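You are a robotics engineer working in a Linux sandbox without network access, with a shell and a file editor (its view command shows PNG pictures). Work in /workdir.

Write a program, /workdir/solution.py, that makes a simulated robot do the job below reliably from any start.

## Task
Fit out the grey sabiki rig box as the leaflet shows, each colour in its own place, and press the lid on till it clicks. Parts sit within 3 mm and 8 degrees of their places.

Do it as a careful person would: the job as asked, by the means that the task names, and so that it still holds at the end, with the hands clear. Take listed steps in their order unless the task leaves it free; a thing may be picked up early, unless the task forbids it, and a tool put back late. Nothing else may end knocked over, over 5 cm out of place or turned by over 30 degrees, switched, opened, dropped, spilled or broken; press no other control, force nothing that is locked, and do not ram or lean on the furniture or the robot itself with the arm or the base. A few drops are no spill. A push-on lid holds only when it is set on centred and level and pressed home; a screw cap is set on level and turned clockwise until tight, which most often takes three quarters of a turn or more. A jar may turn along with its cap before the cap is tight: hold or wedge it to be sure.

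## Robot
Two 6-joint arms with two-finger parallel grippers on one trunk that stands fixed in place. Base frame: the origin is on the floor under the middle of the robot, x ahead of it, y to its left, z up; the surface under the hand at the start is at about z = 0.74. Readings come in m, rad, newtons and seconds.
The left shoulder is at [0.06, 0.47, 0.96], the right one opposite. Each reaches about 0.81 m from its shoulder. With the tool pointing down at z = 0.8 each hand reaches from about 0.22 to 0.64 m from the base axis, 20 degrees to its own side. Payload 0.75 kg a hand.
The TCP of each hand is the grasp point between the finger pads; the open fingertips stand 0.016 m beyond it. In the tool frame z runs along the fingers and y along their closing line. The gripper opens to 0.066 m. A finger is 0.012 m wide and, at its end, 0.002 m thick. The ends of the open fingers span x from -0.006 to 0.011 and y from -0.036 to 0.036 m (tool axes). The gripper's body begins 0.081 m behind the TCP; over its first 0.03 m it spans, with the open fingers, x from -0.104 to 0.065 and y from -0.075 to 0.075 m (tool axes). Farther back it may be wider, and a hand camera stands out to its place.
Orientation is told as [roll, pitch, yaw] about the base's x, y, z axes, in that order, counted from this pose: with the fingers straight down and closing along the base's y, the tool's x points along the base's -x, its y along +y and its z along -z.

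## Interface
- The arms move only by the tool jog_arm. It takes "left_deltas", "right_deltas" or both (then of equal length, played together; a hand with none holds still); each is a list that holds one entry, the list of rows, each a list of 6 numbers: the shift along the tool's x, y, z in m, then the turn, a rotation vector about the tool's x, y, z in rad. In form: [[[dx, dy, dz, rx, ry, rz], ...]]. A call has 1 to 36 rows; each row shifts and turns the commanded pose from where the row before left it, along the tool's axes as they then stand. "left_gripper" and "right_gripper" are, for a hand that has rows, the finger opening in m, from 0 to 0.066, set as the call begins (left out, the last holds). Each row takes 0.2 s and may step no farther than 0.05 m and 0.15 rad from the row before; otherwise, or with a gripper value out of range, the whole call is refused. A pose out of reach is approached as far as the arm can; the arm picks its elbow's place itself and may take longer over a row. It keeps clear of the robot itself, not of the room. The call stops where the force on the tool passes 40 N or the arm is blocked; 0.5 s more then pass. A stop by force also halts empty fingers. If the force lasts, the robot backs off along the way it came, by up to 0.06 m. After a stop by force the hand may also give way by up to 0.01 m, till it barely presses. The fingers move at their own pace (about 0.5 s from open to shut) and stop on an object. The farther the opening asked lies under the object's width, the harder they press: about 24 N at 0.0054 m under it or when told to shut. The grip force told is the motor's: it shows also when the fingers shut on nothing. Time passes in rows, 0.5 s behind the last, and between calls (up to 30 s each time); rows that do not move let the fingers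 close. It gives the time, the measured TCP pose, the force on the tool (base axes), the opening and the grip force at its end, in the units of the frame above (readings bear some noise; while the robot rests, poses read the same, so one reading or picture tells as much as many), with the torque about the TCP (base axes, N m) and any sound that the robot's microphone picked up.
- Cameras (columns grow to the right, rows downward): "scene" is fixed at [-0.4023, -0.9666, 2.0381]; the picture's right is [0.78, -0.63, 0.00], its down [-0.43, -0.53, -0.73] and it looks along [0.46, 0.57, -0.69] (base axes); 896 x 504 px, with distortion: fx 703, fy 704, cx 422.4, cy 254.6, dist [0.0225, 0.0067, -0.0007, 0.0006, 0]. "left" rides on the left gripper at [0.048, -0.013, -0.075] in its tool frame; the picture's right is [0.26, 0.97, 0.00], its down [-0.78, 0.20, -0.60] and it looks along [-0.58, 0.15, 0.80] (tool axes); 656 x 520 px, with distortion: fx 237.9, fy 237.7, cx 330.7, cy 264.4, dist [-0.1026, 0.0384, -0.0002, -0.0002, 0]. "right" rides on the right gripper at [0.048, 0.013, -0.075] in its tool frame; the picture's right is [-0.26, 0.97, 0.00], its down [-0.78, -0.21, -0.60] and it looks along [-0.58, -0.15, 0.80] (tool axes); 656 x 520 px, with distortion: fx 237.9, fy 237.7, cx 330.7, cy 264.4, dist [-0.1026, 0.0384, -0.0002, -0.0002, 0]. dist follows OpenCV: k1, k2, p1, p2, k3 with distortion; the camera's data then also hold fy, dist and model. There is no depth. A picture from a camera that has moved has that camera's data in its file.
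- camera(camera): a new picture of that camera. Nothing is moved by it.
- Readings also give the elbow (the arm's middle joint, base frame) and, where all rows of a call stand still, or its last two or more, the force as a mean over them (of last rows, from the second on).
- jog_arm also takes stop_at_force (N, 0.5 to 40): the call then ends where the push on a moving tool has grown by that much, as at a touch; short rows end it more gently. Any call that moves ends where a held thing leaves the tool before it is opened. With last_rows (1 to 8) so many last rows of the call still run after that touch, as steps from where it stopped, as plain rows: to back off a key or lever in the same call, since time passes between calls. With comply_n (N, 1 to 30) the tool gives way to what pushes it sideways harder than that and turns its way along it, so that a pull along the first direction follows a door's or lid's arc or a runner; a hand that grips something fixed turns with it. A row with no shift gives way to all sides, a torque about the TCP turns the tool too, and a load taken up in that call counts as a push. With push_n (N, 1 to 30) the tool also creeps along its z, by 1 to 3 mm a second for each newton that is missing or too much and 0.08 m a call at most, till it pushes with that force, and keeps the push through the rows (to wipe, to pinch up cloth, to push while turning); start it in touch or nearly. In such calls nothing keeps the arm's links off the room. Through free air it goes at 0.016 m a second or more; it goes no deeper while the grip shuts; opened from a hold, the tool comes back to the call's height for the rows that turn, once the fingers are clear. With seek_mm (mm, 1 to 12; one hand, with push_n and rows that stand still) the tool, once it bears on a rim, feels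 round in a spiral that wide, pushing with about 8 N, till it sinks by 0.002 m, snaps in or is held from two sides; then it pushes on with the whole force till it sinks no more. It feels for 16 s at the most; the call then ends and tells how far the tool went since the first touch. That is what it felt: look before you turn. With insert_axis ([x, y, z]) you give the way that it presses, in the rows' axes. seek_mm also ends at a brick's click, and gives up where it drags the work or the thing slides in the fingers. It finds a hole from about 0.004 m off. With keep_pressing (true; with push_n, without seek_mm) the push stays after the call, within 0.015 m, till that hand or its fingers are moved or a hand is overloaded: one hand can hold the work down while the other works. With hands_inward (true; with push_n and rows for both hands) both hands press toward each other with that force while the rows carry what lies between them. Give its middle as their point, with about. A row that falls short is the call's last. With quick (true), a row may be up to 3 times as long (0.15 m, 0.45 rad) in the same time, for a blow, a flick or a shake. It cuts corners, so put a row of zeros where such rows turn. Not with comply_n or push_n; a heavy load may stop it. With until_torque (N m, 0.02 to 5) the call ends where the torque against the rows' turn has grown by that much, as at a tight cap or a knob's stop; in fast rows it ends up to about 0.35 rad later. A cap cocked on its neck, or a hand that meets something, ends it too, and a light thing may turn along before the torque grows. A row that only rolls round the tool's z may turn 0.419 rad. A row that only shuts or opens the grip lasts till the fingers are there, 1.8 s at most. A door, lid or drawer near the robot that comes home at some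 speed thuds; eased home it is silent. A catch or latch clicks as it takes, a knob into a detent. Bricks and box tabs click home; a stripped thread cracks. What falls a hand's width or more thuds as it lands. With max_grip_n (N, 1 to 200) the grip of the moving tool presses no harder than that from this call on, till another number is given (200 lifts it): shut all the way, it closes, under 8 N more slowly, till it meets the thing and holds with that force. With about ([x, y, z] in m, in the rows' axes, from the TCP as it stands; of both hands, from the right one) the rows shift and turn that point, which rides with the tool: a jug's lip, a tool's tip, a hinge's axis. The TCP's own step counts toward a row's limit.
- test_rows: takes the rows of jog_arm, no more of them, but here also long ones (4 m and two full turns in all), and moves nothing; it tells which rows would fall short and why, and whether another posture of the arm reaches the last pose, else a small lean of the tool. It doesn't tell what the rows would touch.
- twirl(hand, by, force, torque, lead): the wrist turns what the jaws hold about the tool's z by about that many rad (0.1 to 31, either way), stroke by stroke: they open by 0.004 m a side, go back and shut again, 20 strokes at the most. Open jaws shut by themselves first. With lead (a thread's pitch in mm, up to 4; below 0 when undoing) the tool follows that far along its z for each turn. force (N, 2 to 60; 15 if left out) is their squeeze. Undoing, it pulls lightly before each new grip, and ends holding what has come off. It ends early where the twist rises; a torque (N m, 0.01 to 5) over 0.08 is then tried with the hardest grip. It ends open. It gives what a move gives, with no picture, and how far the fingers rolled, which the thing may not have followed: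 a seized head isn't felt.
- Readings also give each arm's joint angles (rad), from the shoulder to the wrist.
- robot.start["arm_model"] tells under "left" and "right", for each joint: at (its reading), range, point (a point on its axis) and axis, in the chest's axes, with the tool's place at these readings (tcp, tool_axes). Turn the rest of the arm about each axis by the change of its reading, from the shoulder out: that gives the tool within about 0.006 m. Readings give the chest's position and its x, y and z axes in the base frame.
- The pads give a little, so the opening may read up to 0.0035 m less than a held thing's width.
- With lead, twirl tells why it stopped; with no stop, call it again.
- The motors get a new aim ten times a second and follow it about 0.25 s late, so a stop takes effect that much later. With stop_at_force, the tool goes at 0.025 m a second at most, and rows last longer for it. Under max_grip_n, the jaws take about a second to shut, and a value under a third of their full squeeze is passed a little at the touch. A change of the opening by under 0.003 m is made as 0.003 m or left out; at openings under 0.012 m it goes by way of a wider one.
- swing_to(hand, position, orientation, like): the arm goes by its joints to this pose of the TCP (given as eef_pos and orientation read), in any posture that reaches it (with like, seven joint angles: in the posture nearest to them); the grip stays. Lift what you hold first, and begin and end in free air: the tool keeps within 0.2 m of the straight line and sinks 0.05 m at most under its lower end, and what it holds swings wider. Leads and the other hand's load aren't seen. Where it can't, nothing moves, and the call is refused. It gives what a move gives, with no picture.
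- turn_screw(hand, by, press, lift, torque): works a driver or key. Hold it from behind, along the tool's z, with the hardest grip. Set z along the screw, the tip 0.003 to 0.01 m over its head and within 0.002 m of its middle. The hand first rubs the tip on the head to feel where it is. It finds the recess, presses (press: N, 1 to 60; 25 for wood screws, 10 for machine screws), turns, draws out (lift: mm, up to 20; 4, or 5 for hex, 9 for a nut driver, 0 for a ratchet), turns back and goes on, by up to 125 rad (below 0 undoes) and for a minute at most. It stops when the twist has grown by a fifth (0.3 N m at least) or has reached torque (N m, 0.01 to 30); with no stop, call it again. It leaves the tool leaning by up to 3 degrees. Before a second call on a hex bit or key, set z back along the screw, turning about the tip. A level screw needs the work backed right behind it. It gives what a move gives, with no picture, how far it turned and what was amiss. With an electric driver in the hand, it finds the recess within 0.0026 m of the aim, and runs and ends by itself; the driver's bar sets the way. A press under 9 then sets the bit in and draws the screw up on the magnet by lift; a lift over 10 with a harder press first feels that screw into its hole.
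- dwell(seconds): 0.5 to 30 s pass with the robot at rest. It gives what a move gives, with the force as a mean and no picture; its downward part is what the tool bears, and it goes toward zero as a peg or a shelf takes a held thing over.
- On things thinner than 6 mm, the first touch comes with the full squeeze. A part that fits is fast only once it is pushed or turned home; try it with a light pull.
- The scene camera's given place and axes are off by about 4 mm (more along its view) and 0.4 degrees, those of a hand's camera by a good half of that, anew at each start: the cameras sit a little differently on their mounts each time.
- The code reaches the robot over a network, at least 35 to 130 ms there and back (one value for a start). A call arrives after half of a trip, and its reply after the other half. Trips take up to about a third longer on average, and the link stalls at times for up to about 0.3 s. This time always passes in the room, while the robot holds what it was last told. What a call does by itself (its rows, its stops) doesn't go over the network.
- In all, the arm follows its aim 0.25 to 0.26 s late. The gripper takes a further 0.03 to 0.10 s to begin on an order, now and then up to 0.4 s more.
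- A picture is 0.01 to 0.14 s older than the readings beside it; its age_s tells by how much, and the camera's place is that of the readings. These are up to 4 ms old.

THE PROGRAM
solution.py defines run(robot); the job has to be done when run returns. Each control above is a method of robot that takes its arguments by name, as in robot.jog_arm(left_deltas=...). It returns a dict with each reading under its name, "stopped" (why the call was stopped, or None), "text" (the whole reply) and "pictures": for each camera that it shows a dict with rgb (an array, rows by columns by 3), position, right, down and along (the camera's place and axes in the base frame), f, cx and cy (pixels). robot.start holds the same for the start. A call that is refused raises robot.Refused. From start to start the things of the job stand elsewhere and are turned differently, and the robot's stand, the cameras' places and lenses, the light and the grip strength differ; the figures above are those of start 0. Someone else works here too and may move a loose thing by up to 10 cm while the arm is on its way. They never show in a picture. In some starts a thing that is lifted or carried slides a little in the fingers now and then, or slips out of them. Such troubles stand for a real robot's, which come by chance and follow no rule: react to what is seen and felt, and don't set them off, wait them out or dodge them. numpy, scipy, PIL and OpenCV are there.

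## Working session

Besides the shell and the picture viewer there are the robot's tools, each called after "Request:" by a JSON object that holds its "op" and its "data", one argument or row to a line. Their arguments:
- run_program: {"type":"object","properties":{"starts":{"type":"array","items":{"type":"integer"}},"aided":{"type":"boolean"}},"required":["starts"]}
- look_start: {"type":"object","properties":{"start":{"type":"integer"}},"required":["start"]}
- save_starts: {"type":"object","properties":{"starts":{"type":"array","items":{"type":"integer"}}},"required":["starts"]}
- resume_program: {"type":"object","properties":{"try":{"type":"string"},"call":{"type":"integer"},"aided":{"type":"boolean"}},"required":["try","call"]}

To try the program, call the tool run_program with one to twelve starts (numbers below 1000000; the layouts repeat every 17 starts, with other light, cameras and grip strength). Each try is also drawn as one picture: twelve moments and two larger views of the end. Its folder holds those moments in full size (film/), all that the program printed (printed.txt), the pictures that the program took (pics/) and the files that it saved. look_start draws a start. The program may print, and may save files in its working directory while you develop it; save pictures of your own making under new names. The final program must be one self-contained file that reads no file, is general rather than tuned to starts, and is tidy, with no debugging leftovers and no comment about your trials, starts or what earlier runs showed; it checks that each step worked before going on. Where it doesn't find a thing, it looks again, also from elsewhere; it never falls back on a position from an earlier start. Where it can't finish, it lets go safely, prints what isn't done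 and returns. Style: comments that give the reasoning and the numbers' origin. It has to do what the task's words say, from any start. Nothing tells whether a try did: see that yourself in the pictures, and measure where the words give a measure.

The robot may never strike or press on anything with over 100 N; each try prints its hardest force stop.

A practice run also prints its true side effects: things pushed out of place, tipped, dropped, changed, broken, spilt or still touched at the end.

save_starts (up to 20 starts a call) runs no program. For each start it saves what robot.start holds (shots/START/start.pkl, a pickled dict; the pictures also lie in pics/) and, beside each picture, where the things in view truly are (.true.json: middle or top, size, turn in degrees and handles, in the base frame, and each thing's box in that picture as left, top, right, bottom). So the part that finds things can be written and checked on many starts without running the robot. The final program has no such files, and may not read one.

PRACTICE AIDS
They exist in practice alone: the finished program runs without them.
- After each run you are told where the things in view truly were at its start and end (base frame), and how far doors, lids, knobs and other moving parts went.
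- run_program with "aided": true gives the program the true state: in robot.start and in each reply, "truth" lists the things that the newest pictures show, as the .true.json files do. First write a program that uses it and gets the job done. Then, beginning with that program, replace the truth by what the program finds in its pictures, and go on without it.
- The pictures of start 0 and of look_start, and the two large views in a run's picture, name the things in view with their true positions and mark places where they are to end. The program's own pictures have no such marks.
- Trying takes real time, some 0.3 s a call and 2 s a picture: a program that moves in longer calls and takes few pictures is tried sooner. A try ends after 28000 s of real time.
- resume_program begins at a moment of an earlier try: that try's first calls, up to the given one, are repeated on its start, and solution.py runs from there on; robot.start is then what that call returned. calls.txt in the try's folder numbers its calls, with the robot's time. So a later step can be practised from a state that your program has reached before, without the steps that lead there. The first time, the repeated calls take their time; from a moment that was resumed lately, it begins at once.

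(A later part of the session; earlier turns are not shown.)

View /workdir/tmp/a.png

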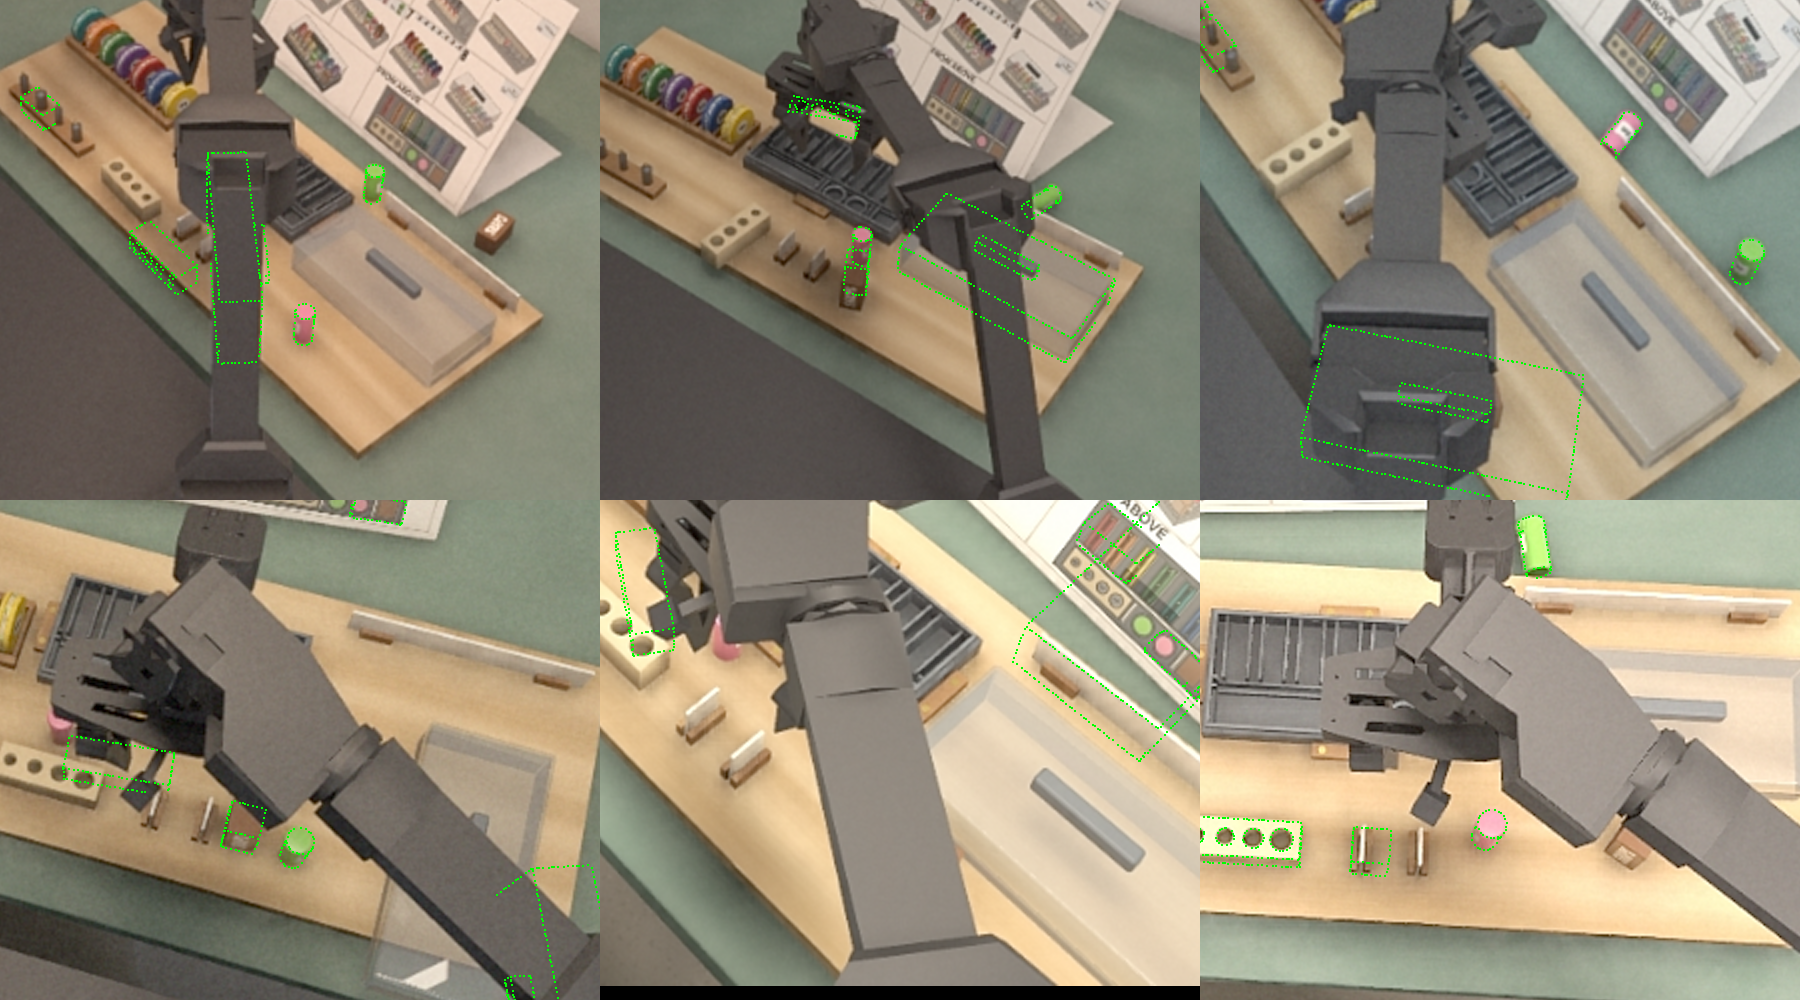

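```bash
cd /workdir; ls -la . src dev tmp runs; wc -l src/*.py; cat src/10_geom.py src/20_vision.py
```

```text
.:
total 40
drwxr-xr-x  9 agent agent 4096 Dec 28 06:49 .
drwxr-xr-x 22 root  root  4096 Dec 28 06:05 ..
drwxr-xr-x  2 agent agent 4096 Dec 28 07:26 dev
drwxr-xr-x  2 agent agent 4096 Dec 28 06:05 pics
drwxr-xr-x 14 agent agent 4096 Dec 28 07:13 runs
drwxr-xr-x 19 agent agent 4096 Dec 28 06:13 shots
-rw-r--r--  1 agent agent 3817 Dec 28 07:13 solution.py
drwxr-xr-x  2 agent agent 4096 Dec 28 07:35 src
drwxr-xr-x  3 agent agent 4096 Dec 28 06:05 start0
drwxr-xr-x  4 agent agent 4096 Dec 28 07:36 tmp

dev:
total 56
drwxr-xr-x 2 agent agent 4096 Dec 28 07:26 .
drwxr-xr-x 9 agent agent 4096 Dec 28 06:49 ..
-rw-r--r-- 1 agent agent 3345 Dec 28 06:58 D.json
-rw-r--r-- 1 agent agent 1144 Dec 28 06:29 cam.py
-rw-r--r-- 1 agent agent 2984 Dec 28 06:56 fitD.py
-rw-r--r-- 1 agent agent 3086 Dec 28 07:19 fitF.py
-rw-r--r-- 1 agent agent 1512 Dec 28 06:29 kin.py
-rw-r--r-- 1 agent agent 1360 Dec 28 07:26 lib.py
-rw-r--r-- 1 agent agent 6208 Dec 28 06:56 model0.py
-rw-r--r-- 1 agent agent  999 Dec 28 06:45 ortho.py
-rw-r--r-- 1 agent agent  552 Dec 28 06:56 ov.py
-rw-r--r-- 1 agent agent 1068 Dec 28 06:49 reg.py
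-rw-r--r-- 1 agent agent  909 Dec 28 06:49 util.py

runs:
total 56
drwxr-xr-x 14 agent agent 4096 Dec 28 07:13 .
drwxr-xr-x  9 agent agent 4096 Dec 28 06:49 ..
drwxr-xr-x  3 agent agent 4096 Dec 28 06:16 002_start1
drwxr-xr-x  4 agent agent 4096 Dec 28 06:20 003_start5
drwxr-xr-x  4 agent agent 4096 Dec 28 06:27 004_start13
drwxr-xr-x  4 agent agent 4096 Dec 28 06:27 004_start16
drwxr-xr-x  4 agent agent 4096 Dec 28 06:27 004_start2
drwxr-xr-x  4 agent agent 4096 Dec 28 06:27 004_start5
drwxr-xr-x  4 agent agent 4096 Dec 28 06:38 005_start13
drwxr-xr-x  4 agent agent 4096 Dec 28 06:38 005_start16
drwxr-xr-x  4 agent agent 4096 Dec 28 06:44 006_start13
drwxr-xr-x  4 agent agent 4096 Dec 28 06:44 006_start16
drwxr-xr-x  4 agent agent 4096 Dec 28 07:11 007_start13
drwxr-xr-x  4 agent agent 4096 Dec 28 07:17 008_start13

src:
total 84
drwxr-xr-x 2 agent agent  4096 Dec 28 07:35 .
drwxr-xr-x 9 agent agent  4096 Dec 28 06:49 ..
-rw-r--r-- 1 agent agent  7435 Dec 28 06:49 10_geom.py
-rw-r--r-- 1 agent agent 13090 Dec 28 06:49 20_vision.py
-rw-r--r-- 1 agent agent  3176 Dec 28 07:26 30_kit.py
-rw-r--r-- 1 agent agent  9671 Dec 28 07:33 40_parts.py
-rw-r--r-- 1 agent agent 13870 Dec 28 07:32 50_arm.py
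-rw-r--r-- 1 agent agent 11189 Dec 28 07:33 60_plan.py
-rw-r--r-- 1 agent agent  6657 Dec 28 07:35 70_find.py

tmp:
total 139904
drwxr-xr-x 4 agent agent     4096 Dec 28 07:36 .
drwxr-xr-x 9 agent agent     4096 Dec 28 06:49 ..
-rw-r--r-- 1 agent agent  2299866 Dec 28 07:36 a.png
-rw-r--r-- 1 agent agent      536 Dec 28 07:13 a.py
-rw-r--r-- 1 agent agent  2369450 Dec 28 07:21 b.png
-rw-r--r-- 1 agent agent      570 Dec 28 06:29 ba.pkl
-rw-r--r-- 1 agent agent     2550 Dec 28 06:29 ba.py
-rw-r--r-- 1 agent agent   452119 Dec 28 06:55 c.png
-rw-r--r-- 1 agent agent  1087666 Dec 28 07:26 c1.png
-rw-r--r-- 1 agent agent   850845 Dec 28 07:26 c2.png
-rw-r--r-- 1 agent agent     1324 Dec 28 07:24 crops.py
-rw-r--r-- 1 agent agent     2906 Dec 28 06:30 explib.py
-rw-r--r-- 1 agent agent     5316 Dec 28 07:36 found.pkl
-rw-r--r-- 1 agent agent  2793213 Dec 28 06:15 m_left0.png
-rw-r--r-- 1 agent agent  2501628 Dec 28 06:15 m_left1.png
-rw-r--r-- 1 agent agent  2208124 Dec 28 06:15 m_left2.png
-rw-r--r-- 1 agent agent  2593923 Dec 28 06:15 m_right0.png
-rw-r--r-- 1 agent agent  2826992 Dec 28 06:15 m_right1.png
-rw-r--r-- 1 agent agent  2362223 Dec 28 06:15 m_right2.png
-rw-r--r-- 1 agent agent  1997348 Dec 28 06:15 m_scene0.png
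-rw-r--r-- 1 agent agent  2029973 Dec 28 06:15 m_scene1.png
-rw-r--r-- 1 agent agent  1784185 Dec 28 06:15 m_scene2.png
-rw-r--r-- 1 agent agent      516 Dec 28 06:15 mont.py
-rw-r--r-- 1 agent agent     2987 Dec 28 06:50 o16.txt
-rw-r--r-- 1 agent agent    25404 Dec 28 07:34 plan.txt
-rw-r--r-- 1 agent agent 57467490 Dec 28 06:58 reg_005_start13.pkl
-rw-r--r-- 1 agent agent 57467622 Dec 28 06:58 reg_005_start16.pkl
drwxr-xr-x 2 agent agent     4096 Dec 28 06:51 s13
drwxr-xr-x 2 agent agent     4096 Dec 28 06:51 s16
-rw-r--r-- 1 agent agent     2876 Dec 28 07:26 scene_poses.pkl
-rw-r--r-- 1 agent agent     4362 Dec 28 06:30 survey.py
-rw-r--r-- 1 agent agent      678 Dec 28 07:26 t1.py
-rw-r--r-- 1 agent agent     1181 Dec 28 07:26 t2.py
-rw-r--r-- 1 agent agent      994 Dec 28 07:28 t3.py
-rw-r--r-- 1 agent agent     1119 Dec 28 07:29 t4.py
-rw-r--r-- 1 agent agent     2070 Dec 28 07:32 t5.py
-rw-r--r-- 1 agent agent      994 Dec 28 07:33 t6.py
-rw-r--r-- 1 agent agent     1093 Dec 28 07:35 t7.py
-rw-r--r-- 1 agent agent      836 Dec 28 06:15 tab.py
-rw-r--r-- 1 agent agent      784 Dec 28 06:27 v.py
-rw-r--r-- 1 agent agent      808 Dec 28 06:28 z.py
  186 src/10_geom.py
  257 src/20_vision.py
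   61 src/30_kit.py
  200 src/40_parts.py
  272 src/50_arm.py
  214 src/60_plan.py
  128 src/70_find.py
 1318 total
import itertools

import cv2
import numpy as np
from scipy.spatial.transform import Rotation

# ------------------------------------------------------------------ poses
# Lengths are millimetres and poses are 4 x 4 matrices throughout.

X, Y, Z = np.eye(3)
DEG = np.pi / 180


def unit(v):
    v = np.asarray(v, float)
    return v / np.maximum(np.linalg.norm(v, axis=-1, keepdims=True), 1e-12)


def rotation(vector):
    angle = np.linalg.norm(vector)
    if angle < 1e-12:
        return np.eye(3)
    x, y, z = np.asarray(vector) / angle
    k = np.array([[0, -z, y], [z, 0, -x], [-y, x, 0]])
    return np.eye(3) + np.sin(angle) * k + (1 - np.cos(angle)) * k @ k


def rotvec(matrix):
    return Rotation.from_matrix(matrix[:3, :3]).as_rotvec()


def pose(position=(0, 0, 0), axes=np.eye(3)):
    result = np.eye(4)
    result[:3, :3], result[:3, 3] = axes, position
    return result


def turn(vector):
    return pose(axes=rotation(vector))


def inverse(t):
    return pose(-t[:3, :3].T @ t[:3, 3], t[:3, :3].T)


def carry(t, points):
    return np.asarray(points, float) @ t[:3, :3].T + t[:3, 3]


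def squared_up(axes):
    u, _, vt = np.linalg.svd(axes)
    return u @ vt


def nudged(t, step):
    """The pose shifted by step[:3] and turned about its own origin by step[3:], both in outer axes."""
    return pose(t[:3, 3] + step[:3], rotation(step[3:]) @ t[:3, :3])


def difference(a, b):
    """The step that nudges pose b onto pose a."""
    return np.r_[a[:3, 3] - b[:3, 3], rotvec(a[:3, :3] @ b[:3, :3].T)]


def raised(t, height):
    return pose(t[:3, 3] + height * Z, t[:3, :3])


def spread(shift, angle, axes=np.eye(3)):
    """Covariance of a step from standard deviations (mm, degrees) along the given axes."""
    sd = np.r_[np.broadcast_to(shift, 3), np.broadcast_to(angle, 3) * DEG]
    both = np.kron(np.eye(2), axes[:3, :3])
    return both @ np.diag(sd ** 2) @ both.T


# ------------------------------------------------------------------ shapes

class Solid:
    """A convex solid lofted through rings of corners, with points strewn along its edges."""

    SPACING = 1.5

    def __init__(self, rings, colour, smooth=False, drawn=True):
        v = np.array(rings, float)
        k, n = v.shape[:2]
        w = np.roll(v, -1, 1)
        sides = np.cross(w[1:] - v[:-1], v[1:] - w[:-1]).reshape(-1, 3)
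        caps = np.cross(v[[0, -1]], w[[0, -1]]).sum(1)
        normals = unit(np.vstack([sides, caps]))
        on_face = np.vstack([((v[1:] + w[1:] + v[:-1] + w[:-1]) / 4).reshape(-1, 3), v[[0, -1]].mean(1)])
        self.corners = v.reshape(-1, 3)
        self.centre = self.corners.mean(0)
        self.radius = np.linalg.norm(self.corners - self.centre, axis=1).max()
        self.normals = normals * np.sign(((on_face - self.centre) * normals).sum(1))[:, None]
        self.offsets = (self.normals * on_face).sum(1)
        self.colour, self.drawn = np.array(colour, float), drawn

        side = np.arange((k - 1) * n).reshape(k - 1, n)
        layers = np.vstack([np.full(n, side.size), side, np.full(n, side.size + 1)])
        start = np.vstack([v.reshape(-1, 3), v[:-1].reshape(-1, 3)])
        run = np.vstack([w.reshape(-1, 3), v[1:].reshape(-1, 3)]) - start
        faces = np.array([np.r_[layers[:-1].ravel(), side.ravel()],
                          np.r_[layers[1:].ravel(), np.roll(side, 1, 1).ravel()]])
        # The facets of a round solid meet in edges that show only as its outline.
        sharp = np.r_[np.ones(k * n, bool), np.full(side.size, not smooth)]
        length = np.linalg.norm(run, axis=1)
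        # Rounded to whole millimetres first, so that equal edges get equal counts.
        count = np.where(length < 0.3, 0, np.ceil(np.round(length + 0.26) / self.SPACING).clip(1)).astype(int)
        count = getattr(Solid, 'freeze', lambda c: c)(count)
        edge = np.repeat(np.arange(len(run)), count)
        share = (np.arange(len(edge)) - np.repeat(np.cumsum(count) - count, count) + 0.5) / count[edge]
        self.edge_points = start[edge] + share[:, None] * run[edge]
        self.edge_runs = run[edge] / count[edge, None]
        self.edge_normals = self.normals[faces[:, edge]]
        self.edge_sharp = sharp[edge]


def block(xs, ys, zs, colour, **options):
    ring = [(xs[0], ys[0]), (xs[1], ys[0]), (xs[1], ys[1]), (xs[0], ys[1])]
    return Solid([[(x, y, z) for x, y in ring] for z in zs], colour, **options)


def lathe(profile, colour, at=(0, 0), facets=32):
    """A solid of revolution about z; the profile is a list of (radius, z)."""
    angles = np.arange(facets) * 2 * np.pi / facets
    grow = 2 / (1 + np.cos(np.pi / facets))      # the facets straddle the true circle
    return Solid([np.c_[at[0] + r * grow * np.cos(angles), at[1] + r * grow * np.sin(angles), np.full(facets, z)]
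                  for r, z in profile], colour, smooth=True)


def spot(radius, at, z, colour):
    """A round mark on a level face: a screw head, or the mouth of a hole."""
    return lathe([(radius, z - 1), (radius, z + 0.05)], colour, at, facets=24)


class Shape:
    """A rigid group of solids."""

    def __init__(self, solids):
        self.solids = solids
        drawn = [s for s in solids if s.drawn]
        self.points = np.vstack([s.edge_points for s in drawn])
        self.runs = np.vstack([s.edge_runs for s in drawn])
        self.normals = np.concatenate([s.edge_normals for s in drawn], 1)
        self.sharp = np.concatenate([s.edge_sharp for s in drawn])
        self.lots = np.arange(len(self.points)) * 0.618034 % 1     # evenly spread, for thinning out
        self.centres = np.array([s.centre for s in solids])
        self.radii = np.array([s.radius for s in solids])
        self.corners = np.vstack([s.corners for s in solids])
        self.radius = np.linalg.norm(self.corners, axis=1).max()


class Body:
    """A shape at a pose."""

    def __init__(self, shape, where=np.eye(4)):
        self.shape, self.pose = shape, where


def cast(bodies, eye, rays):
    """Distance, shaded colour and body index of what each unit ray from the eye meets first."""
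    depth = np.full(len(rays), np.inf)
    colour = np.tile(np.array(BACKGROUND, float), (len(rays), 1))
    owner = np.full(len(rays), -1)
    for index, body in enumerate(bodies):
        shape, origin, local = body.shape, carry(inverse(body.pose), eye), rays @ body.pose[:3, :3]
        toward = shape.centres - origin
        ahead = toward @ local.T
        near = (ahead ** 2 >= ((toward ** 2).sum(1) - shape.radii ** 2)[:, None]) & (ahead > -shape.radii[:, None])
        for solid, candidates in zip(shape.solids, near):
            rows = np.flatnonzero(candidates)
            if not len(rows):
                continue
            slope = solid.normals @ local[rows].T
            reach = (solid.offsets - solid.normals @ origin)[:, None] / np.where(slope == 0, 1e-12, slope)
            entries = np.where(slope < 0, reach, -np.inf)
            entry = entries.max(0)
            hit = (entry > 0) & (entry < np.where(slope < 0, np.inf, reach).min(0)) & (entry < depth[rows])
            rows = rows[hit]
            up = solid.normals[entries[:, hit].argmax(0)] @ body.pose[2, :3]
            depth[rows], owner[rows] = entry[hit], index
            # The light comes from above: upright faces show about 0.65 of a level face's brightness.
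            colour[rows] = solid.colour * (0.65 + 0.35 * up.clip(-0.4, 1))[:, None]
    return depth, colour, owner


# ------------------------------------------------------------------ pictures

class View:
    """A picture with its lens and the pose of its camera (columns: right, down, along)."""

    def __init__(self, picture):
        self.rgb = np.asarray(picture["rgb"])[:, :, :3].astype(np.float32)
        self.size = np.array(self.rgb.shape[1::-1])
        self.focal = np.array([picture["f"], picture.get("fy", picture["f"])])
        self.middle = np.array([picture["cx"], picture["cy"]])
        self.lens = np.array(picture.get("dist", np.zeros(5)), float)
        axes = np.array([picture["right"], picture["down"], picture["along"]], float).T
        self.told = pose(1000 * np.array(picture["position"]), squared_up(axes))
        self.pose = self.told
        self._slopes = {}

    @property
    def eye(self):
        return self.pose[:3, 3]

    def _distort(self, flat):
        k1, k2, p1, p2, k3 = self.lens
        x, y = flat[..., 0], flat[..., 1]
        r = x * x + y * y
        gain = 1 + r * (k1 + r * (k2 + r * k3))
        return np.stack([x * gain + 2 * p1 * x * y + p2 * (r + 2 * x * x),
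                         y * gain + p1 * (r + 2 * y * y) + 2 * p2 * x * y], -1)

    def pixels(self, points):
        local = (points - self.eye) @ self.pose[:3, :3]
        return self._distort(local[..., :2] / np.maximum(local[..., 2:], 1.0)) * self.focal + self.middle

    def rays(self, pixels):
        seen = (np.asarray(pixels, float) - self.middle) / self.focal
        flat = seen.copy()
        for _ in range(12):
            flat += 0.8 * (seen - self._distort(flat))
        return unit(np.concatenate([flat, np.ones_like(flat[..., :1])], -1) @ self.pose[:3, :3].T)

    def at_height(self, pixels, z):
        rays = self.rays(pixels)
        return self.eye + rays * (z - self.eye[2]) / np.minimum(rays[..., 2:], -1e-6)

    def shows(self, pixels, margin=3):
        return ((pixels > margin) & (pixels < self.size - 1 - margin)).all(-1)

    def colours(self, pixels):
        return lookup(self.rgb, pixels)

    def slopes(self, blur):
        """Gradients in x and y of the blurred picture, and that picture (9 channels)."""
        if blur not in self._slopes:
            soft = cv2.GaussianBlur(self.rgb, (0, 0), blur)
            self._slopes[blur] = [cv2.Sobel(soft, -1, 1, 0, scale=0.125), cv2.Sobel(soft, -1, 0, 1, scale=0.125), soft]
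        return self._slopes[blur]


def lookup(image, pixels):
    """Bilinear samples of an image at pixel positions of any shape."""
    pixels = np.asarray(pixels, np.float32)
    flat = pixels.reshape(-1, 2)
    padded = np.zeros((len(flat) // 512 * 512 + 512, 2), np.float32)
    padded[:len(flat)] = flat
    found = cv2.remap(image, padded.reshape(-1, 512, 2), None, cv2.INTER_LINEAR, borderMode=cv2.BORDER_REPLICATE)
    return found.reshape(len(padded), -1)[:len(flat)].reshape(pixels.shape[:-1] + image.shape[2:])


DARK = 12.0     # grey levels added before ratios are taken, so that grain in the shadows is no edge


class Edges:
    """The visible edge points of some bodies, each with the change of colour expected across it.

    Colour changes are ratios, so they hold under any brightness and colour cast.
    """

    def __init__(self, view, bodies, others, most=1200, side=1.2, shun=()):
        points, runs, lots, source = [], [], [], []
        for index, body in enumerate(bodies):
            shape = body.shape
            facing = ((carry(inverse(body.pose), view.eye) - shape.points) * shape.normals).sum(-1) > 0
            rows = np.flatnonzero((facing[0] != facing[1]) | (facing[0] & shape.sharp))
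            points.append(carry(body.pose, shape.points[rows]))
            runs.append(shape.runs[rows] @ body.pose[:3, :3].T)
            lots.append(shape.lots[rows])
            source.append(np.c_[np.full(len(rows), index), rows])
        points, runs, lots, source = map(np.concatenate, (points, runs, lots, source))
        pixels = view.pixels(points)
        along = view.pixels(points + runs) - pixels
        length = np.linalg.norm(along, axis=1)
        inside = view.shows(pixels) & ((points - view.eye) @ view.pose[:3, 2] > 10)
        # About one point in 2 px is all that holds news; about half of those picked turn out hidden.
        pitch = max(2.0, np.minimum(length[inside], 8).sum() / (2 * most))
        rows = np.flatnonzero(inside & (lots < length / pitch))
        everything = list(bodies) + list(others) + list(shun)
        distance = np.linalg.norm(points[rows] - view.eye, axis=1)
        rows = rows[cast(everything, view.eye, unit(points[rows] - view.eye))[0] > distance - 0.4]
        across = unit(along[rows])[:, ::-1] * [1, -1]
        _, colour, _ = cast(everything, view.eye, view.rays(
            np.concatenate([pixels[rows] + side * across, pixels[rows] - side * across])))
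        change = np.subtract(*np.split(np.log(colour + DARK), 2))
        size = np.linalg.norm(change, axis=1)
        keep = size > 0.12
        if shun:
            # Beside a finger the finger's own outline would be taken for the edge.
            probes = np.concatenate([pixels[rows] + (side + 3) * across, pixels[rows] - (side + 3) * across])
            keep &= (cast(shun, view.eye, view.rays(probes))[2] < 0).reshape(2, -1).all(0)
        rows = rows[keep]
        self.points, self.runs, self.source = points[rows], runs[rows], source[rows]
        self.change, self.size = unit(change[keep]), size[keep]

    def __len__(self):
        return len(self.points)

    def in_picture(self, view, motion, pivot):
        """Pixels, their derivatives by a step about the pivot, and the directions across the edges."""
        points = carry(motion, self.points)
        pixels = view.pixels(points)
        by_shift = np.stack([view.pixels(points + 0.1 * axis) - pixels for axis in (X, Y, Z)], -1) / 0.1
        by_turn = np.cross((points - pivot)[:, None], by_shift)
        across = unit(np.einsum("nij,nj->ni", by_shift, self.runs @ motion[:3, :3].T))[:, ::-1] * [1, -1]
        return pixels, np.concatenate([by_shift, by_turn], -1), across

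    def response(self, view, pixels, across, blur):
        """How much the picture at pixels (points x trials x 2) looks like each edge, from 0 to 1, and the raw slope."""
        gx, gy, soft = (lookup(image, pixels) for image in view.slopes(blur))
        nx, ny = across.T.astype(np.float32)[:, :, None, None]
        slope = gx * nx + gy * ny
        change = self.change[:, :, None].astype(np.float32)
        scale = 2.5 * np.hypot(blur, 0.8) / (soft + DARK)       # from the slope at a blurred step to its height
        height = slope * scale
        wanted = (height @ change)[..., 0]
        total = (height ** 2 + ((gy * nx - gx * ny) * scale) ** 2).sum(-1)
        # An edge of another direction or another colour change counts for little.
        strength = np.maximum(wanted, 0) ** 3 / (total + 1e-4)
        half = np.minimum(0.25 * self.size, 0.25)[:, None]
        return strength ** 2 / (strength ** 2 + half ** 2) * view.shows(pixels, 1), (slope @ change)[..., 0]

    def candidates(self, view, pixels, across, reach, blur):
        """Offsets (px) and strengths of the three best edges within reach across each point."""
        pitch = max(1.0, blur / 1.5)
        offsets = np.arange(-np.ceil(reach / pitch) - 1, np.ceil(reach / pitch) + 2) * pitch
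        strength, slope = self.response(view, pixels[:, None] + offsets[:, None] * across[:, None], across, blur)
        before, here, after = slope[:, :-2], slope[:, 1:-1], slope[:, 2:]
        strength = strength[:, 1:-1] * ((here > before) & (here >= after))
        place = offsets[1:-1] + 0.5 * pitch * (before - after) / np.minimum(before + after - 2 * here, -1e-6)
        best = np.argsort(-strength, axis=1)[:, :3]
        return np.take_along_axis(place, best, 1).clip(-99, 99), np.take_along_axis(strength, best, 1)


class Match:
    """Outcome of a fit: the pose, its covariance, and the share of the expected edges that was seen."""

    def __init__(self, where, cov, score, count):
        self.pose, self.cov, self.score, self.count = where, cov, score, count


def rough_steps(view, edges, pivot, cov, blurs, keep):
    """The best few steps from a random search within the covariance, narrowed down blur by blur."""
    random = np.random.default_rng(0)
    values, vectors = np.linalg.eigh(cov)
    root = vectors * np.sqrt(values.clip(0))
    pixels, slopes, across = edges.in_picture(view, np.eye(4), pivot)
    moves = (slopes @ root).astype(np.float32)
    sway = np.sqrt((moves ** 2).sum(1).mean(0)) + 1e-6          # px moved per standard deviation
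    trials = random.normal(size=(900, 6))
    trials[0] = 0
    for blur in blurs:
        places = pixels[:, None].astype(np.float32) + (moves @ trials.T.astype(np.float32)).transpose(0, 2, 1)
        score = edges.response(view, places, across, blur)[0].mean(0) - 0.004 * (trials ** 2).sum(1)
        ranked = trials[np.argsort(-score)]
        best = []
        for trial in ranked[:200]:
            if len(best) < 6 and all(np.linalg.norm((trial - b) * sway) > 1.5 * blur for b in best):
                best.append(trial)
        jitter = random.normal(size=(len(best), 60, 6)) * np.minimum(0.6 * blur / sway, 0.6)
        jitter[:, 0] = 0
        trials = (np.array(best)[:, None] + jitter).reshape(-1, 6)
    return [root @ b for b in best[:keep]]


def refine(view, edges, frame, step, cov, reaches, prior=None):
    """Fit the pose of a frame that carries the edges, starting a step away from it."""
    information = np.linalg.inv(cov)
    prior = frame if prior is None else prior
    now = nudged(frame, step)
    normal, score = information, 0.0
    if len(edges) < 8:
        return Match(now, cov, score, len(edges))
    for reach in reaches:
        pixels, slopes, across = edges.in_picture(view, now @ inverse(frame), now[:3, 3])
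        jacobian = np.einsum("ni,nij->nj", across, slopes)
        place, strength = edges.candidates(view, pixels, across, reach, 0.8 if reach < 7 else 1.5)
        off, step = difference(now, prior), np.zeros(6)
        for width in np.geomspace(reach / 2, max(reach / 5, 0.7), 6):
            miss = place - (jacobian @ step)[:, None]
            weight = strength * np.exp(-0.5 * (miss / width) ** 2)
            weight /= weight.sum(1, keepdims=True) + 0.25
            # Neighbouring points share their errors: together they count as 1 px each, not a fraction.
            scale = 1 / max(width, 1.0) ** 2
            normal = information + scale * jacobian.T @ (weight.sum(1)[:, None] * jacobian)
            step = np.linalg.solve(normal, scale * jacobian.T @ (weight * place).sum(1) - information @ off)
        score = (strength * np.exp(-0.5 * (place - (jacobian @ step)[:, None]) ** 2)).max(1).mean()
        now = nudged(now, step)
    return Match(now, np.linalg.inv(normal), score, len(edges))


def sway_px(view, edges, pivot, cov):
    """How far the edges may lie off in the picture (root mean square, px)."""
    slopes = edges.in_picture(view, np.eye(4), pivot)[1]
    return np.sqrt(np.einsum("nij,jk,nik->n", slopes, cov, slopes).mean())


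def align(view, bodies, others, frame, cov, shun=(), most=1000):
    """Match of the frame that carries the bodies; the bodies themselves are left where they are."""
    edges = Edges(view, bodies, others, most // 2, shun=shun)
    if len(edges) < 8:
        return Match(frame, cov, 0.0, 0)
    sway = sway_px(view, edges, frame[:3, 3], cov)
    steps = [np.zeros(6)]
    if sway > 3:
        blurs = [blur for blur in (8.0, 5.0, 3.0, 1.5) if blur < sway / 2.5] or [1.5]
        coarse = Edges(view, bodies, others, 200, side=max(blurs[0] / 1.5, 1.2), shun=shun)
        if len(coarse) >= 8:
            steps += rough_steps(view, coarse, frame[:3, 3], cov, blurs + [1.5], 3)
    reaches = (8, 4) if sway > 3 else (5,)
    best = max((refine(view, edges, frame, step, cov, reaches) for step in steps), key=lambda m: m.score)
    return best


def fit_body(view, body, others, cov, shun=()):
    """Match of one body near its pose."""
    rough = align(view, [body], others, body.pose, cov, shun)
    edges = Edges(view, [Body(body.shape, rough.pose)], others, shun=shun)
    return refine(view, edges, rough.pose, np.zeros(6), cov, (4, 2.5), prior=body.pose)


def fit_camera(view, bodies, others, frame, cov, shun=()):
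    """Correct the view's pose by bodies that are known to stand still.

    The camera rides on the frame, as do the shunned bodies (the fingers and what they hold);
    all are moved. Returns the match of the frame.
    """
    def ride(world_motion):
        back = inverse(world_motion)
        view.pose = back @ view.pose
        for body in shun:
            body.pose = back @ body.pose
        return back

    now = ride(align(view, bodies, others, frame, cov, shun).pose @ inverse(frame)) @ frame
    edges = Edges(view, bodies, others, 1500, shun=shun)
    match = refine(view, edges, now, np.zeros(6), cov, (4, 2.5), prior=now @ inverse(frame) @ now)
    match.pose = ride(match.pose @ inverse(now)) @ now
    return match
```

```bash
cd /workdir; cat src/30_kit.py src/40_parts.py
```

```text
# ------------------------------------------------------------------ the kit
# Kit axes: the origin lies on the board under the middle of the box, y runs along the box
# to the robot's left, z is up. Sizes were measured in close pictures of the kit; colours
# are those of a level face in plain light, and only their ratios count.

BACKGROUND, TABLE, BOARD = (150, 140, 130), (108, 122, 98), (222, 176, 122)
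GREY, WOOD, BRASS, WHITE = (100, 98, 96), (178, 126, 80), (235, 195, 110), (240, 235, 225)

TABLE_Z, FLOOR_Z, SHOULDER_Z, LIP_Z = -18, 2, 18, 24
BAY_X, DIVIDER_X, WINDER_X = -31.5, -11, 19.5       # the three rows of the box, front to back
SLOT_YS = range(90, -91, -30)
GROOVE_YS, RING_YS = (6, -71), (-16, -49)

# Where the board's holders keep the parts that are not loose.
STAND_X, STAND_YS = -15, range(151, 356, 34)
STRIP_X, STRIP_YS = -155, {8: 270, 7: 190, 6: 310, 5: 230}      # by the sinker's radius
CLIP_X, CLIP_YS = -140, (-20, -65)
RAIL_X, RAIL_Y = 80, -250


def kit_shape():
    """The table, the board with its holders, and the empty box."""
    solids = [block((-245, 500), (-900, 700), (-40, TABLE_Z), TABLE, drawn=False),
              block((-194.6, 104.4), (-379.3, 379.3), (TABLE_Z, 0), BOARD),
              block((-47, 47), (-108, 108), (0, FLOOR_Z), (72, 70, 68), drawn=False),
              block((STAND_X - 25, STAND_X + 25), (151, 355), (0, 0.1), (85, 68, 48), drawn=False),
              block((STRIP_X - 14.2, STRIP_X + 14.2), (170, 330), (0, 12), WOOD)]
    solids += [spot(r + 1.3, (STRIP_X, y), 12, (50, 35, 25)) for r, y in STRIP_YS.items()]
    for y in RING_YS:
        solids += [lathe([(14.2, FLOOR_Z), (14.2, 14.5)], GREY, (BAY_X, y)), spot(11.9, (BAY_X, y), 14.5, (60, 58, 56))]

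    def add(colour, xs, ys, zs):
        solids.append(block(xs, ys, zs, colour))

    for s in (-1, 1):
        def band(middle, near, far):
            return middle + s * near, middle + s * far

        for x, y, zs in ((53.5, 114.5, (0, SHOULDER_Z)), (50, 111, (SHOULDER_Z, LIP_Z))):
            add(GREY, band(0, 47, x), (-y, y), zs)
            add(GREY, (-x, x), band(0, 108, y), zs)
        add(GREY, (-47, -16), band(0, 105, 108), (FLOOR_Z, 16))
        add(GREY, band(DIVIDER_X, 2.9, 4.9), (-108, 108), (FLOOR_Z, 10))
        for y in SLOT_YS:
            add(GREY, (-6, 47), band(y, 8.9, 11), (FLOOR_Z, 20))
        for y in GROOVE_YS:
            add(GREY, (-47, -16), band(y, 2.9, 4.9), (FLOOR_Z, 16))
        add(WOOD, band(0, 54.4, 65.9), (-25, 25), (0, 9))
        add(WOOD, (-25, 25), band(0, 115.5, 127), (0, 9))
        for e in (-1, 1):
            add(GREY, band(DIVIDER_X, 2.9, 4.9), (e * 104, e * 108), (FLOOR_Z, LIP_Z))
            solids += [spot(3, (s * 60.1, e * 16), 9, BRASS), spot(3, (e * 16, s * 121.2), 9, BRASS)]
            add(WOOD, band(RAIL_X, 2.2, 8), (RAIL_Y + e * 65, RAIL_Y + e * 95), (0, 12))
        add(WOOD, band(STAND_X, 25.4, 33.1), (137.2, 369.4), (0, 13.8))
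        for y in STAND_YS:
            add(WOOD, (STAND_X - 25.4, STAND_X + 25.4), band(y, 9.4, 13.2), (0, 14))
        for y in CLIP_YS:
            add(WOOD, (CLIP_X - 17, CLIP_X + 17), band(y, 1.8, 8), (0, 12))
    return Shape(solids)


# ------------------------------------------------------------------ the parts
# A part's own axes have their origin in its middle and lie along the kit's once it is in place.

PAD = np.array([3.8, 0, 11])        # tool axes: the middle of a fingertip's last 10 mm
FULL_GRIP = 200


def spins(axis, count):
    return np.array([turn(axis * angle) for angle in np.arange(count) * 2 * np.pi / count])


def products(first, second):
    return (first[:, None] @ second).reshape(-1, 4, 4)


def step(x=0, y=0, z=0, about_x=0, about_y=0):
    return np.array([x, y, z, about_x * DEG, about_y * DEG, 0])


class Berth:
    """A pose to set a part down in, with the way there as steps from that pose.

    The steps in 'aims' are lined up by camera in free air; those in 'slides' may touch walls.
    """

    def __init__(self, where, depth, aims=None, slides=None):
        self.pose, self.depth = where, depth
        self.aims = aims or [step(z=depth + 2.5)]
        self.slides = slides or ([step(z=depth - 5)] if depth > 8 else [])

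    def at(self, where):
        return Berth(where, self.depth, self.aims, self.slides)


class Part(Body):
    """One thing of the kit: its shape, how it can be held and lie, and where it belongs."""

    def __init__(self, name, solids, berth, holds, turns=(), axis=None, homes=(), squeeze=FULL_GRIP, spare=0):
        super().__init__(Shape(solids), None)
        self.name, self.berth, self.axis, self.homes = name, berth, axis, list(homes)
        self.colour = solids[0].colour
        self.squeeze = squeeze          # N
        self.spare = spare              # mm it may be let fall when the fingers have no room at the very bottom
        self.relays = list(homes)       # where it can wait upright for another grip
        self.host = None                # the part that it sits in
        self.half = np.abs(self.shape.corners).max(0)

        # Twins are the turns that leave the part looking the same.
        flips = np.eye(4)[None]
        for flip in turns:
            flips = products(flips, spins(flip, 2))
        self.twins = flips if axis is None else products(flips, spins(axis, 24))
        self.fine_twins = flips if axis is None else products(flips, spins(axis, 360))

        # A hold is a pad point, a closing line, a width and a cost; the hand may come from any side of it.
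        grips = []
        for point, closing, _, _ in holds:
            first = pose(axes=np.c_[np.cross(Z, closing), closing, -Z] if closing[2] == 0 else np.c_[Y, Z, X])
            grips.append(pose(point) @ products(spins(closing, 48) @ first, spins(Z, 2)) @ pose(-PAD))
        self.grips = np.concatenate(grips)
        self.widths, self.grip_costs = np.repeat([hold[2:] for hold in holds], 96, axis=0).T

    @property
    def place(self):
        return self.berth.pose if self.host is None else self.host.pose @ self.berth.pose

    def twin_nearest(self, target, where):
        twins = target @ self.fine_twins
        return twins[np.einsum("nij,ij->n", twins[:, :3, :3], where[:3, :3]).argmax()]

    def error(self, where, target):
        """Distance (mm) and angle (degrees) from a target."""
        off = difference(where, self.twin_nearest(target, where))
        return np.linalg.norm(off[:3]), np.linalg.norm(off[3:]) / DEG

    def rests(self):
        """The poses in which it can lie on a level top at the origin, twins left out."""
        found = []
        for vector in (0 * X, X, -X, Y, -Y, 2 * X):
            lying = turn(vector * np.pi / 2)
            up = lying[2, :3]
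            footprint = np.sort(self.half[np.abs(up) < 0.5])
            height = -(self.shape.corners @ up).min()
            steady = footprint[0] > 0.2 * height and (height <= self.half.max() / 1.2 or up[2] > 0.5)
            if steady and not any((self.twins[:, :3, :3] @ up @ other[2, :3]).max() > 0.99 for other in found):
                found.append(raised(lying, height))
        return found


def plate(half, colour):
    return block(*[(-h, h) for h in half], colour)


def level(degrees):
    return np.array([np.cos(degrees * DEG), np.sin(degrees * DEG), 0])


# The rack and the short dividers have 0.6 mm of room along x. The box's front wall stands higher than
# the rib across from it, so they go down clear of that wall, are leant against it and slide down it.
def along_front_wall(where, clear, high):
    aims = [step(x=clear, z=z) for z in sorted({high, 22 + 2.5}, reverse=True)]
    return Berth(where, 22, aims, [step(x=clear, z=18.5), step(x=-1.8, z=16.5), step(x=-1.8, z=10), step(x=-1.8, z=4)])


HOLES = {8: -31.5, 7: -9.5, 6: 12.5, 5: 34.5}       # the rack's holes along its length, by the sinker's radius
HOLE_DEPTH = 25


def make_rack():
    solids = [plate((14.9, 45.9, 15), (225, 198, 140))]
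    solids += [spot(r + 0.9, (0, y), 15, (70, 55, 35)) for r, y in HOLES.items()]
    holds = [((0, y, z), X, 29.8, cost + abs(y) / 60) for y in (0, -15, 15) for z, cost in ((10.5, 0), (0, 0.5))]
    return Part("sinker rack", solids, along_front_wall(pose((BAY_X, 58, FLOOR_Z + 15)), 2.2, 24.5), holds, spare=4)


def make_sinker(radius, rack):
    solids = [lathe([(radius, -21.5), (radius, 12.5), (radius / 2, 16.5)], (105, 98, 95))]
    holds = [((0, 0, z), level(a), 2 * radius, cost) for a in range(0, 180, 15) for z, cost in ((8.5, 0), (0, 0.5))]
    berth = Berth(pose((0, HOLES[radius], 15 - HOLE_DEPTH + 21.5)), HOLE_DEPTH)
    sinker = Part(f"{2 * radius} mm sinker", solids, berth, holds, axis=Z, spare=4,
                  homes=[Berth(pose((STRIP_X, STRIP_YS[radius], 3 + 21.5)), 9)])
    sinker.host = rack
    return sinker


def make_long_divider():
    # Its length leaves 0.6 mm at each end. So it goes in tipped: the low end first, with room
    # to spare, and the other follows while the first is kept against its wall.
    berth = Berth(pose((DIVIDER_X, 0, FLOOR_Z + 16)), 22, [step(y=-1.8, z=28.5, about_x=-2.2)],
                  [step(y=-1.8, z=21.5, about_x=-2.2), step(y=2.2, z=21.5, about_x=-2.2),
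                   step(y=1.8, z=15), step(y=1, z=4)])
    holds = [((0, y, 9), X, 3, abs(y) / 60) for y in range(-60, 61, 15)]
    return Part("long divider", [plate((1.5, 107.4, 16), WHITE)], berth, holds, turns=(Z, X),
                homes=[Berth(pose((RAIL_X, RAIL_Y, 16)), 12)])


def make_short_divider(groove_y, clip_y):
    holds = [((0, 0, 12.5), Y, 3, 0), ((0, 0, 12.5), X, 29.8, 0.8)]
    return Part("short divider", [plate((14.9, 1.5, 17), WHITE)],
                along_front_wall(pose((BAY_X, groove_y, FLOOR_Z + 17)), 1.3, 35), holds, turns=(Z, X),
                homes=[Berth(pose((CLIP_X, clip_y, 17)), 12)], spare=7)


def make_carton():
    holds = [((0, 0, z), closing, width, cost) for closing, width in ((X, 28.4), (Y, 26.5))
             for z, cost in ((16.5, 0), (0, 0.3))]
    return Part("snap carton", [plate((14.2, 13.25, 24), (135, 85, 60))], Berth(pose((BAY_X, -90.5, FLOOR_Z + 24)), 22),
                holds, turns=(Z,), squeeze=8)


def make_tube(name, colour, y):
    solids = [lathe([(10.5, -23.5), (10.5, 13.8)], colour), lathe([(11.1, 13.8), (11.1, 23.5)], colour)]
    holds = [((0, 0, z), level(a), width, cost) for a in range(0, 180, 15)
             for z, width, cost in ((18, 22.2, 0), (0, 21, 0.3))]
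    return Part(f"{name} bead tube", solids, Berth(pose((BAY_X, y, FLOOR_Z + 23.5)), 12.5), holds, axis=Z, squeeze=15)


WINDERS = {"red": (190, 45, 40), "orange": (235, 115, 40), "yellow": (225, 190, 45), "green": (50, 135, 65),
           "teal": (25, 130, 130), "blue": (40, 85, 165), "purple": (115, 65, 160)}     # in the leaflet's order


def make_winder(name, slot_y):
    """A winder's own z is its axis, which lies along the box."""
    on_edge = rotation(X * np.pi / 2)
    solids = [lathe([(26.5, 2.2 * s), (26.5, 7.5 * s)], WINDERS[name], facets=48) for s in (-1, 1)]
    solids += [lathe([(25.9, -2.2), (25.9, 2.2)], (185, 180, 160)), lathe([(10.2, -7.55), (10.2, 7.55)], (215, 200, 180))]
    slots = {y: Berth(pose((WINDER_X, y, FLOOR_Z + 26.5), on_edge), 18) for y in SLOT_YS}
    holds = [(17 * level(a), Z, 15, 0) for a in range(0, 360, 30)]
    holds += [((0, 0, 0), level(a), 53, 1) for a in range(0, 180, 15)]
    winder = Part(f"{name} winder", solids, slots[slot_y], holds, turns=(X,), axis=Z,
                  homes=[Berth(pose((STAND_X, y, 26.2), on_edge), 14) for y in STAND_YS])
    winder.relays += slots.values()
    return winder


def make_lid():
    solids = [block((-6.3, 6.3), (-39.4, 39.4), (23, 39), (95, 90, 88)), plate((53.4, 114.2, 23), (190, 165, 140))]
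    holds = [((0, y, 32), X, 12.6, abs(y) / 40) for y in range(-30, 31, 10)]
    return Part("lid", solids, Berth(pose((0, 0, SHOULDER_Z + 23)), LIP_Z - SHOULDER_Z), holds, turns=(Z,))


def leaflet_steps():
    """The parts, in the groups and the order of the leaflet's steps 2 to 8."""
    rack = make_rack()
    return [[rack],
            [make_sinker(radius, rack) for radius in HOLES],
            [make_long_divider()],
            [make_short_divider(*ys) for ys in zip(GROOVE_YS, CLIP_YS)],
            [make_carton(), make_tube("pink", (240, 130, 155), RING_YS[1]), make_tube("green", (130, 205, 70), RING_YS[0])],
            # The far slots first: their winders change hands in a middle slot, which has to be free for that.
            [make_winder(*pair) for pair in zip(WINDERS, SLOT_YS)][::-1],
            [make_lid()]]


def easel_shape():
    """The leaflet: an A3 card that leans back by 29.5 degrees, with its lower edge at the origin."""
    rings = [[(x + dx, y, z) for dx, y in ((0, -210), (0, 210), (3, 210), (3, -210))] for x, z in ((0, 0), (149, 263))]
    return Shape([Solid(rings, (250, 240, 225))])
```

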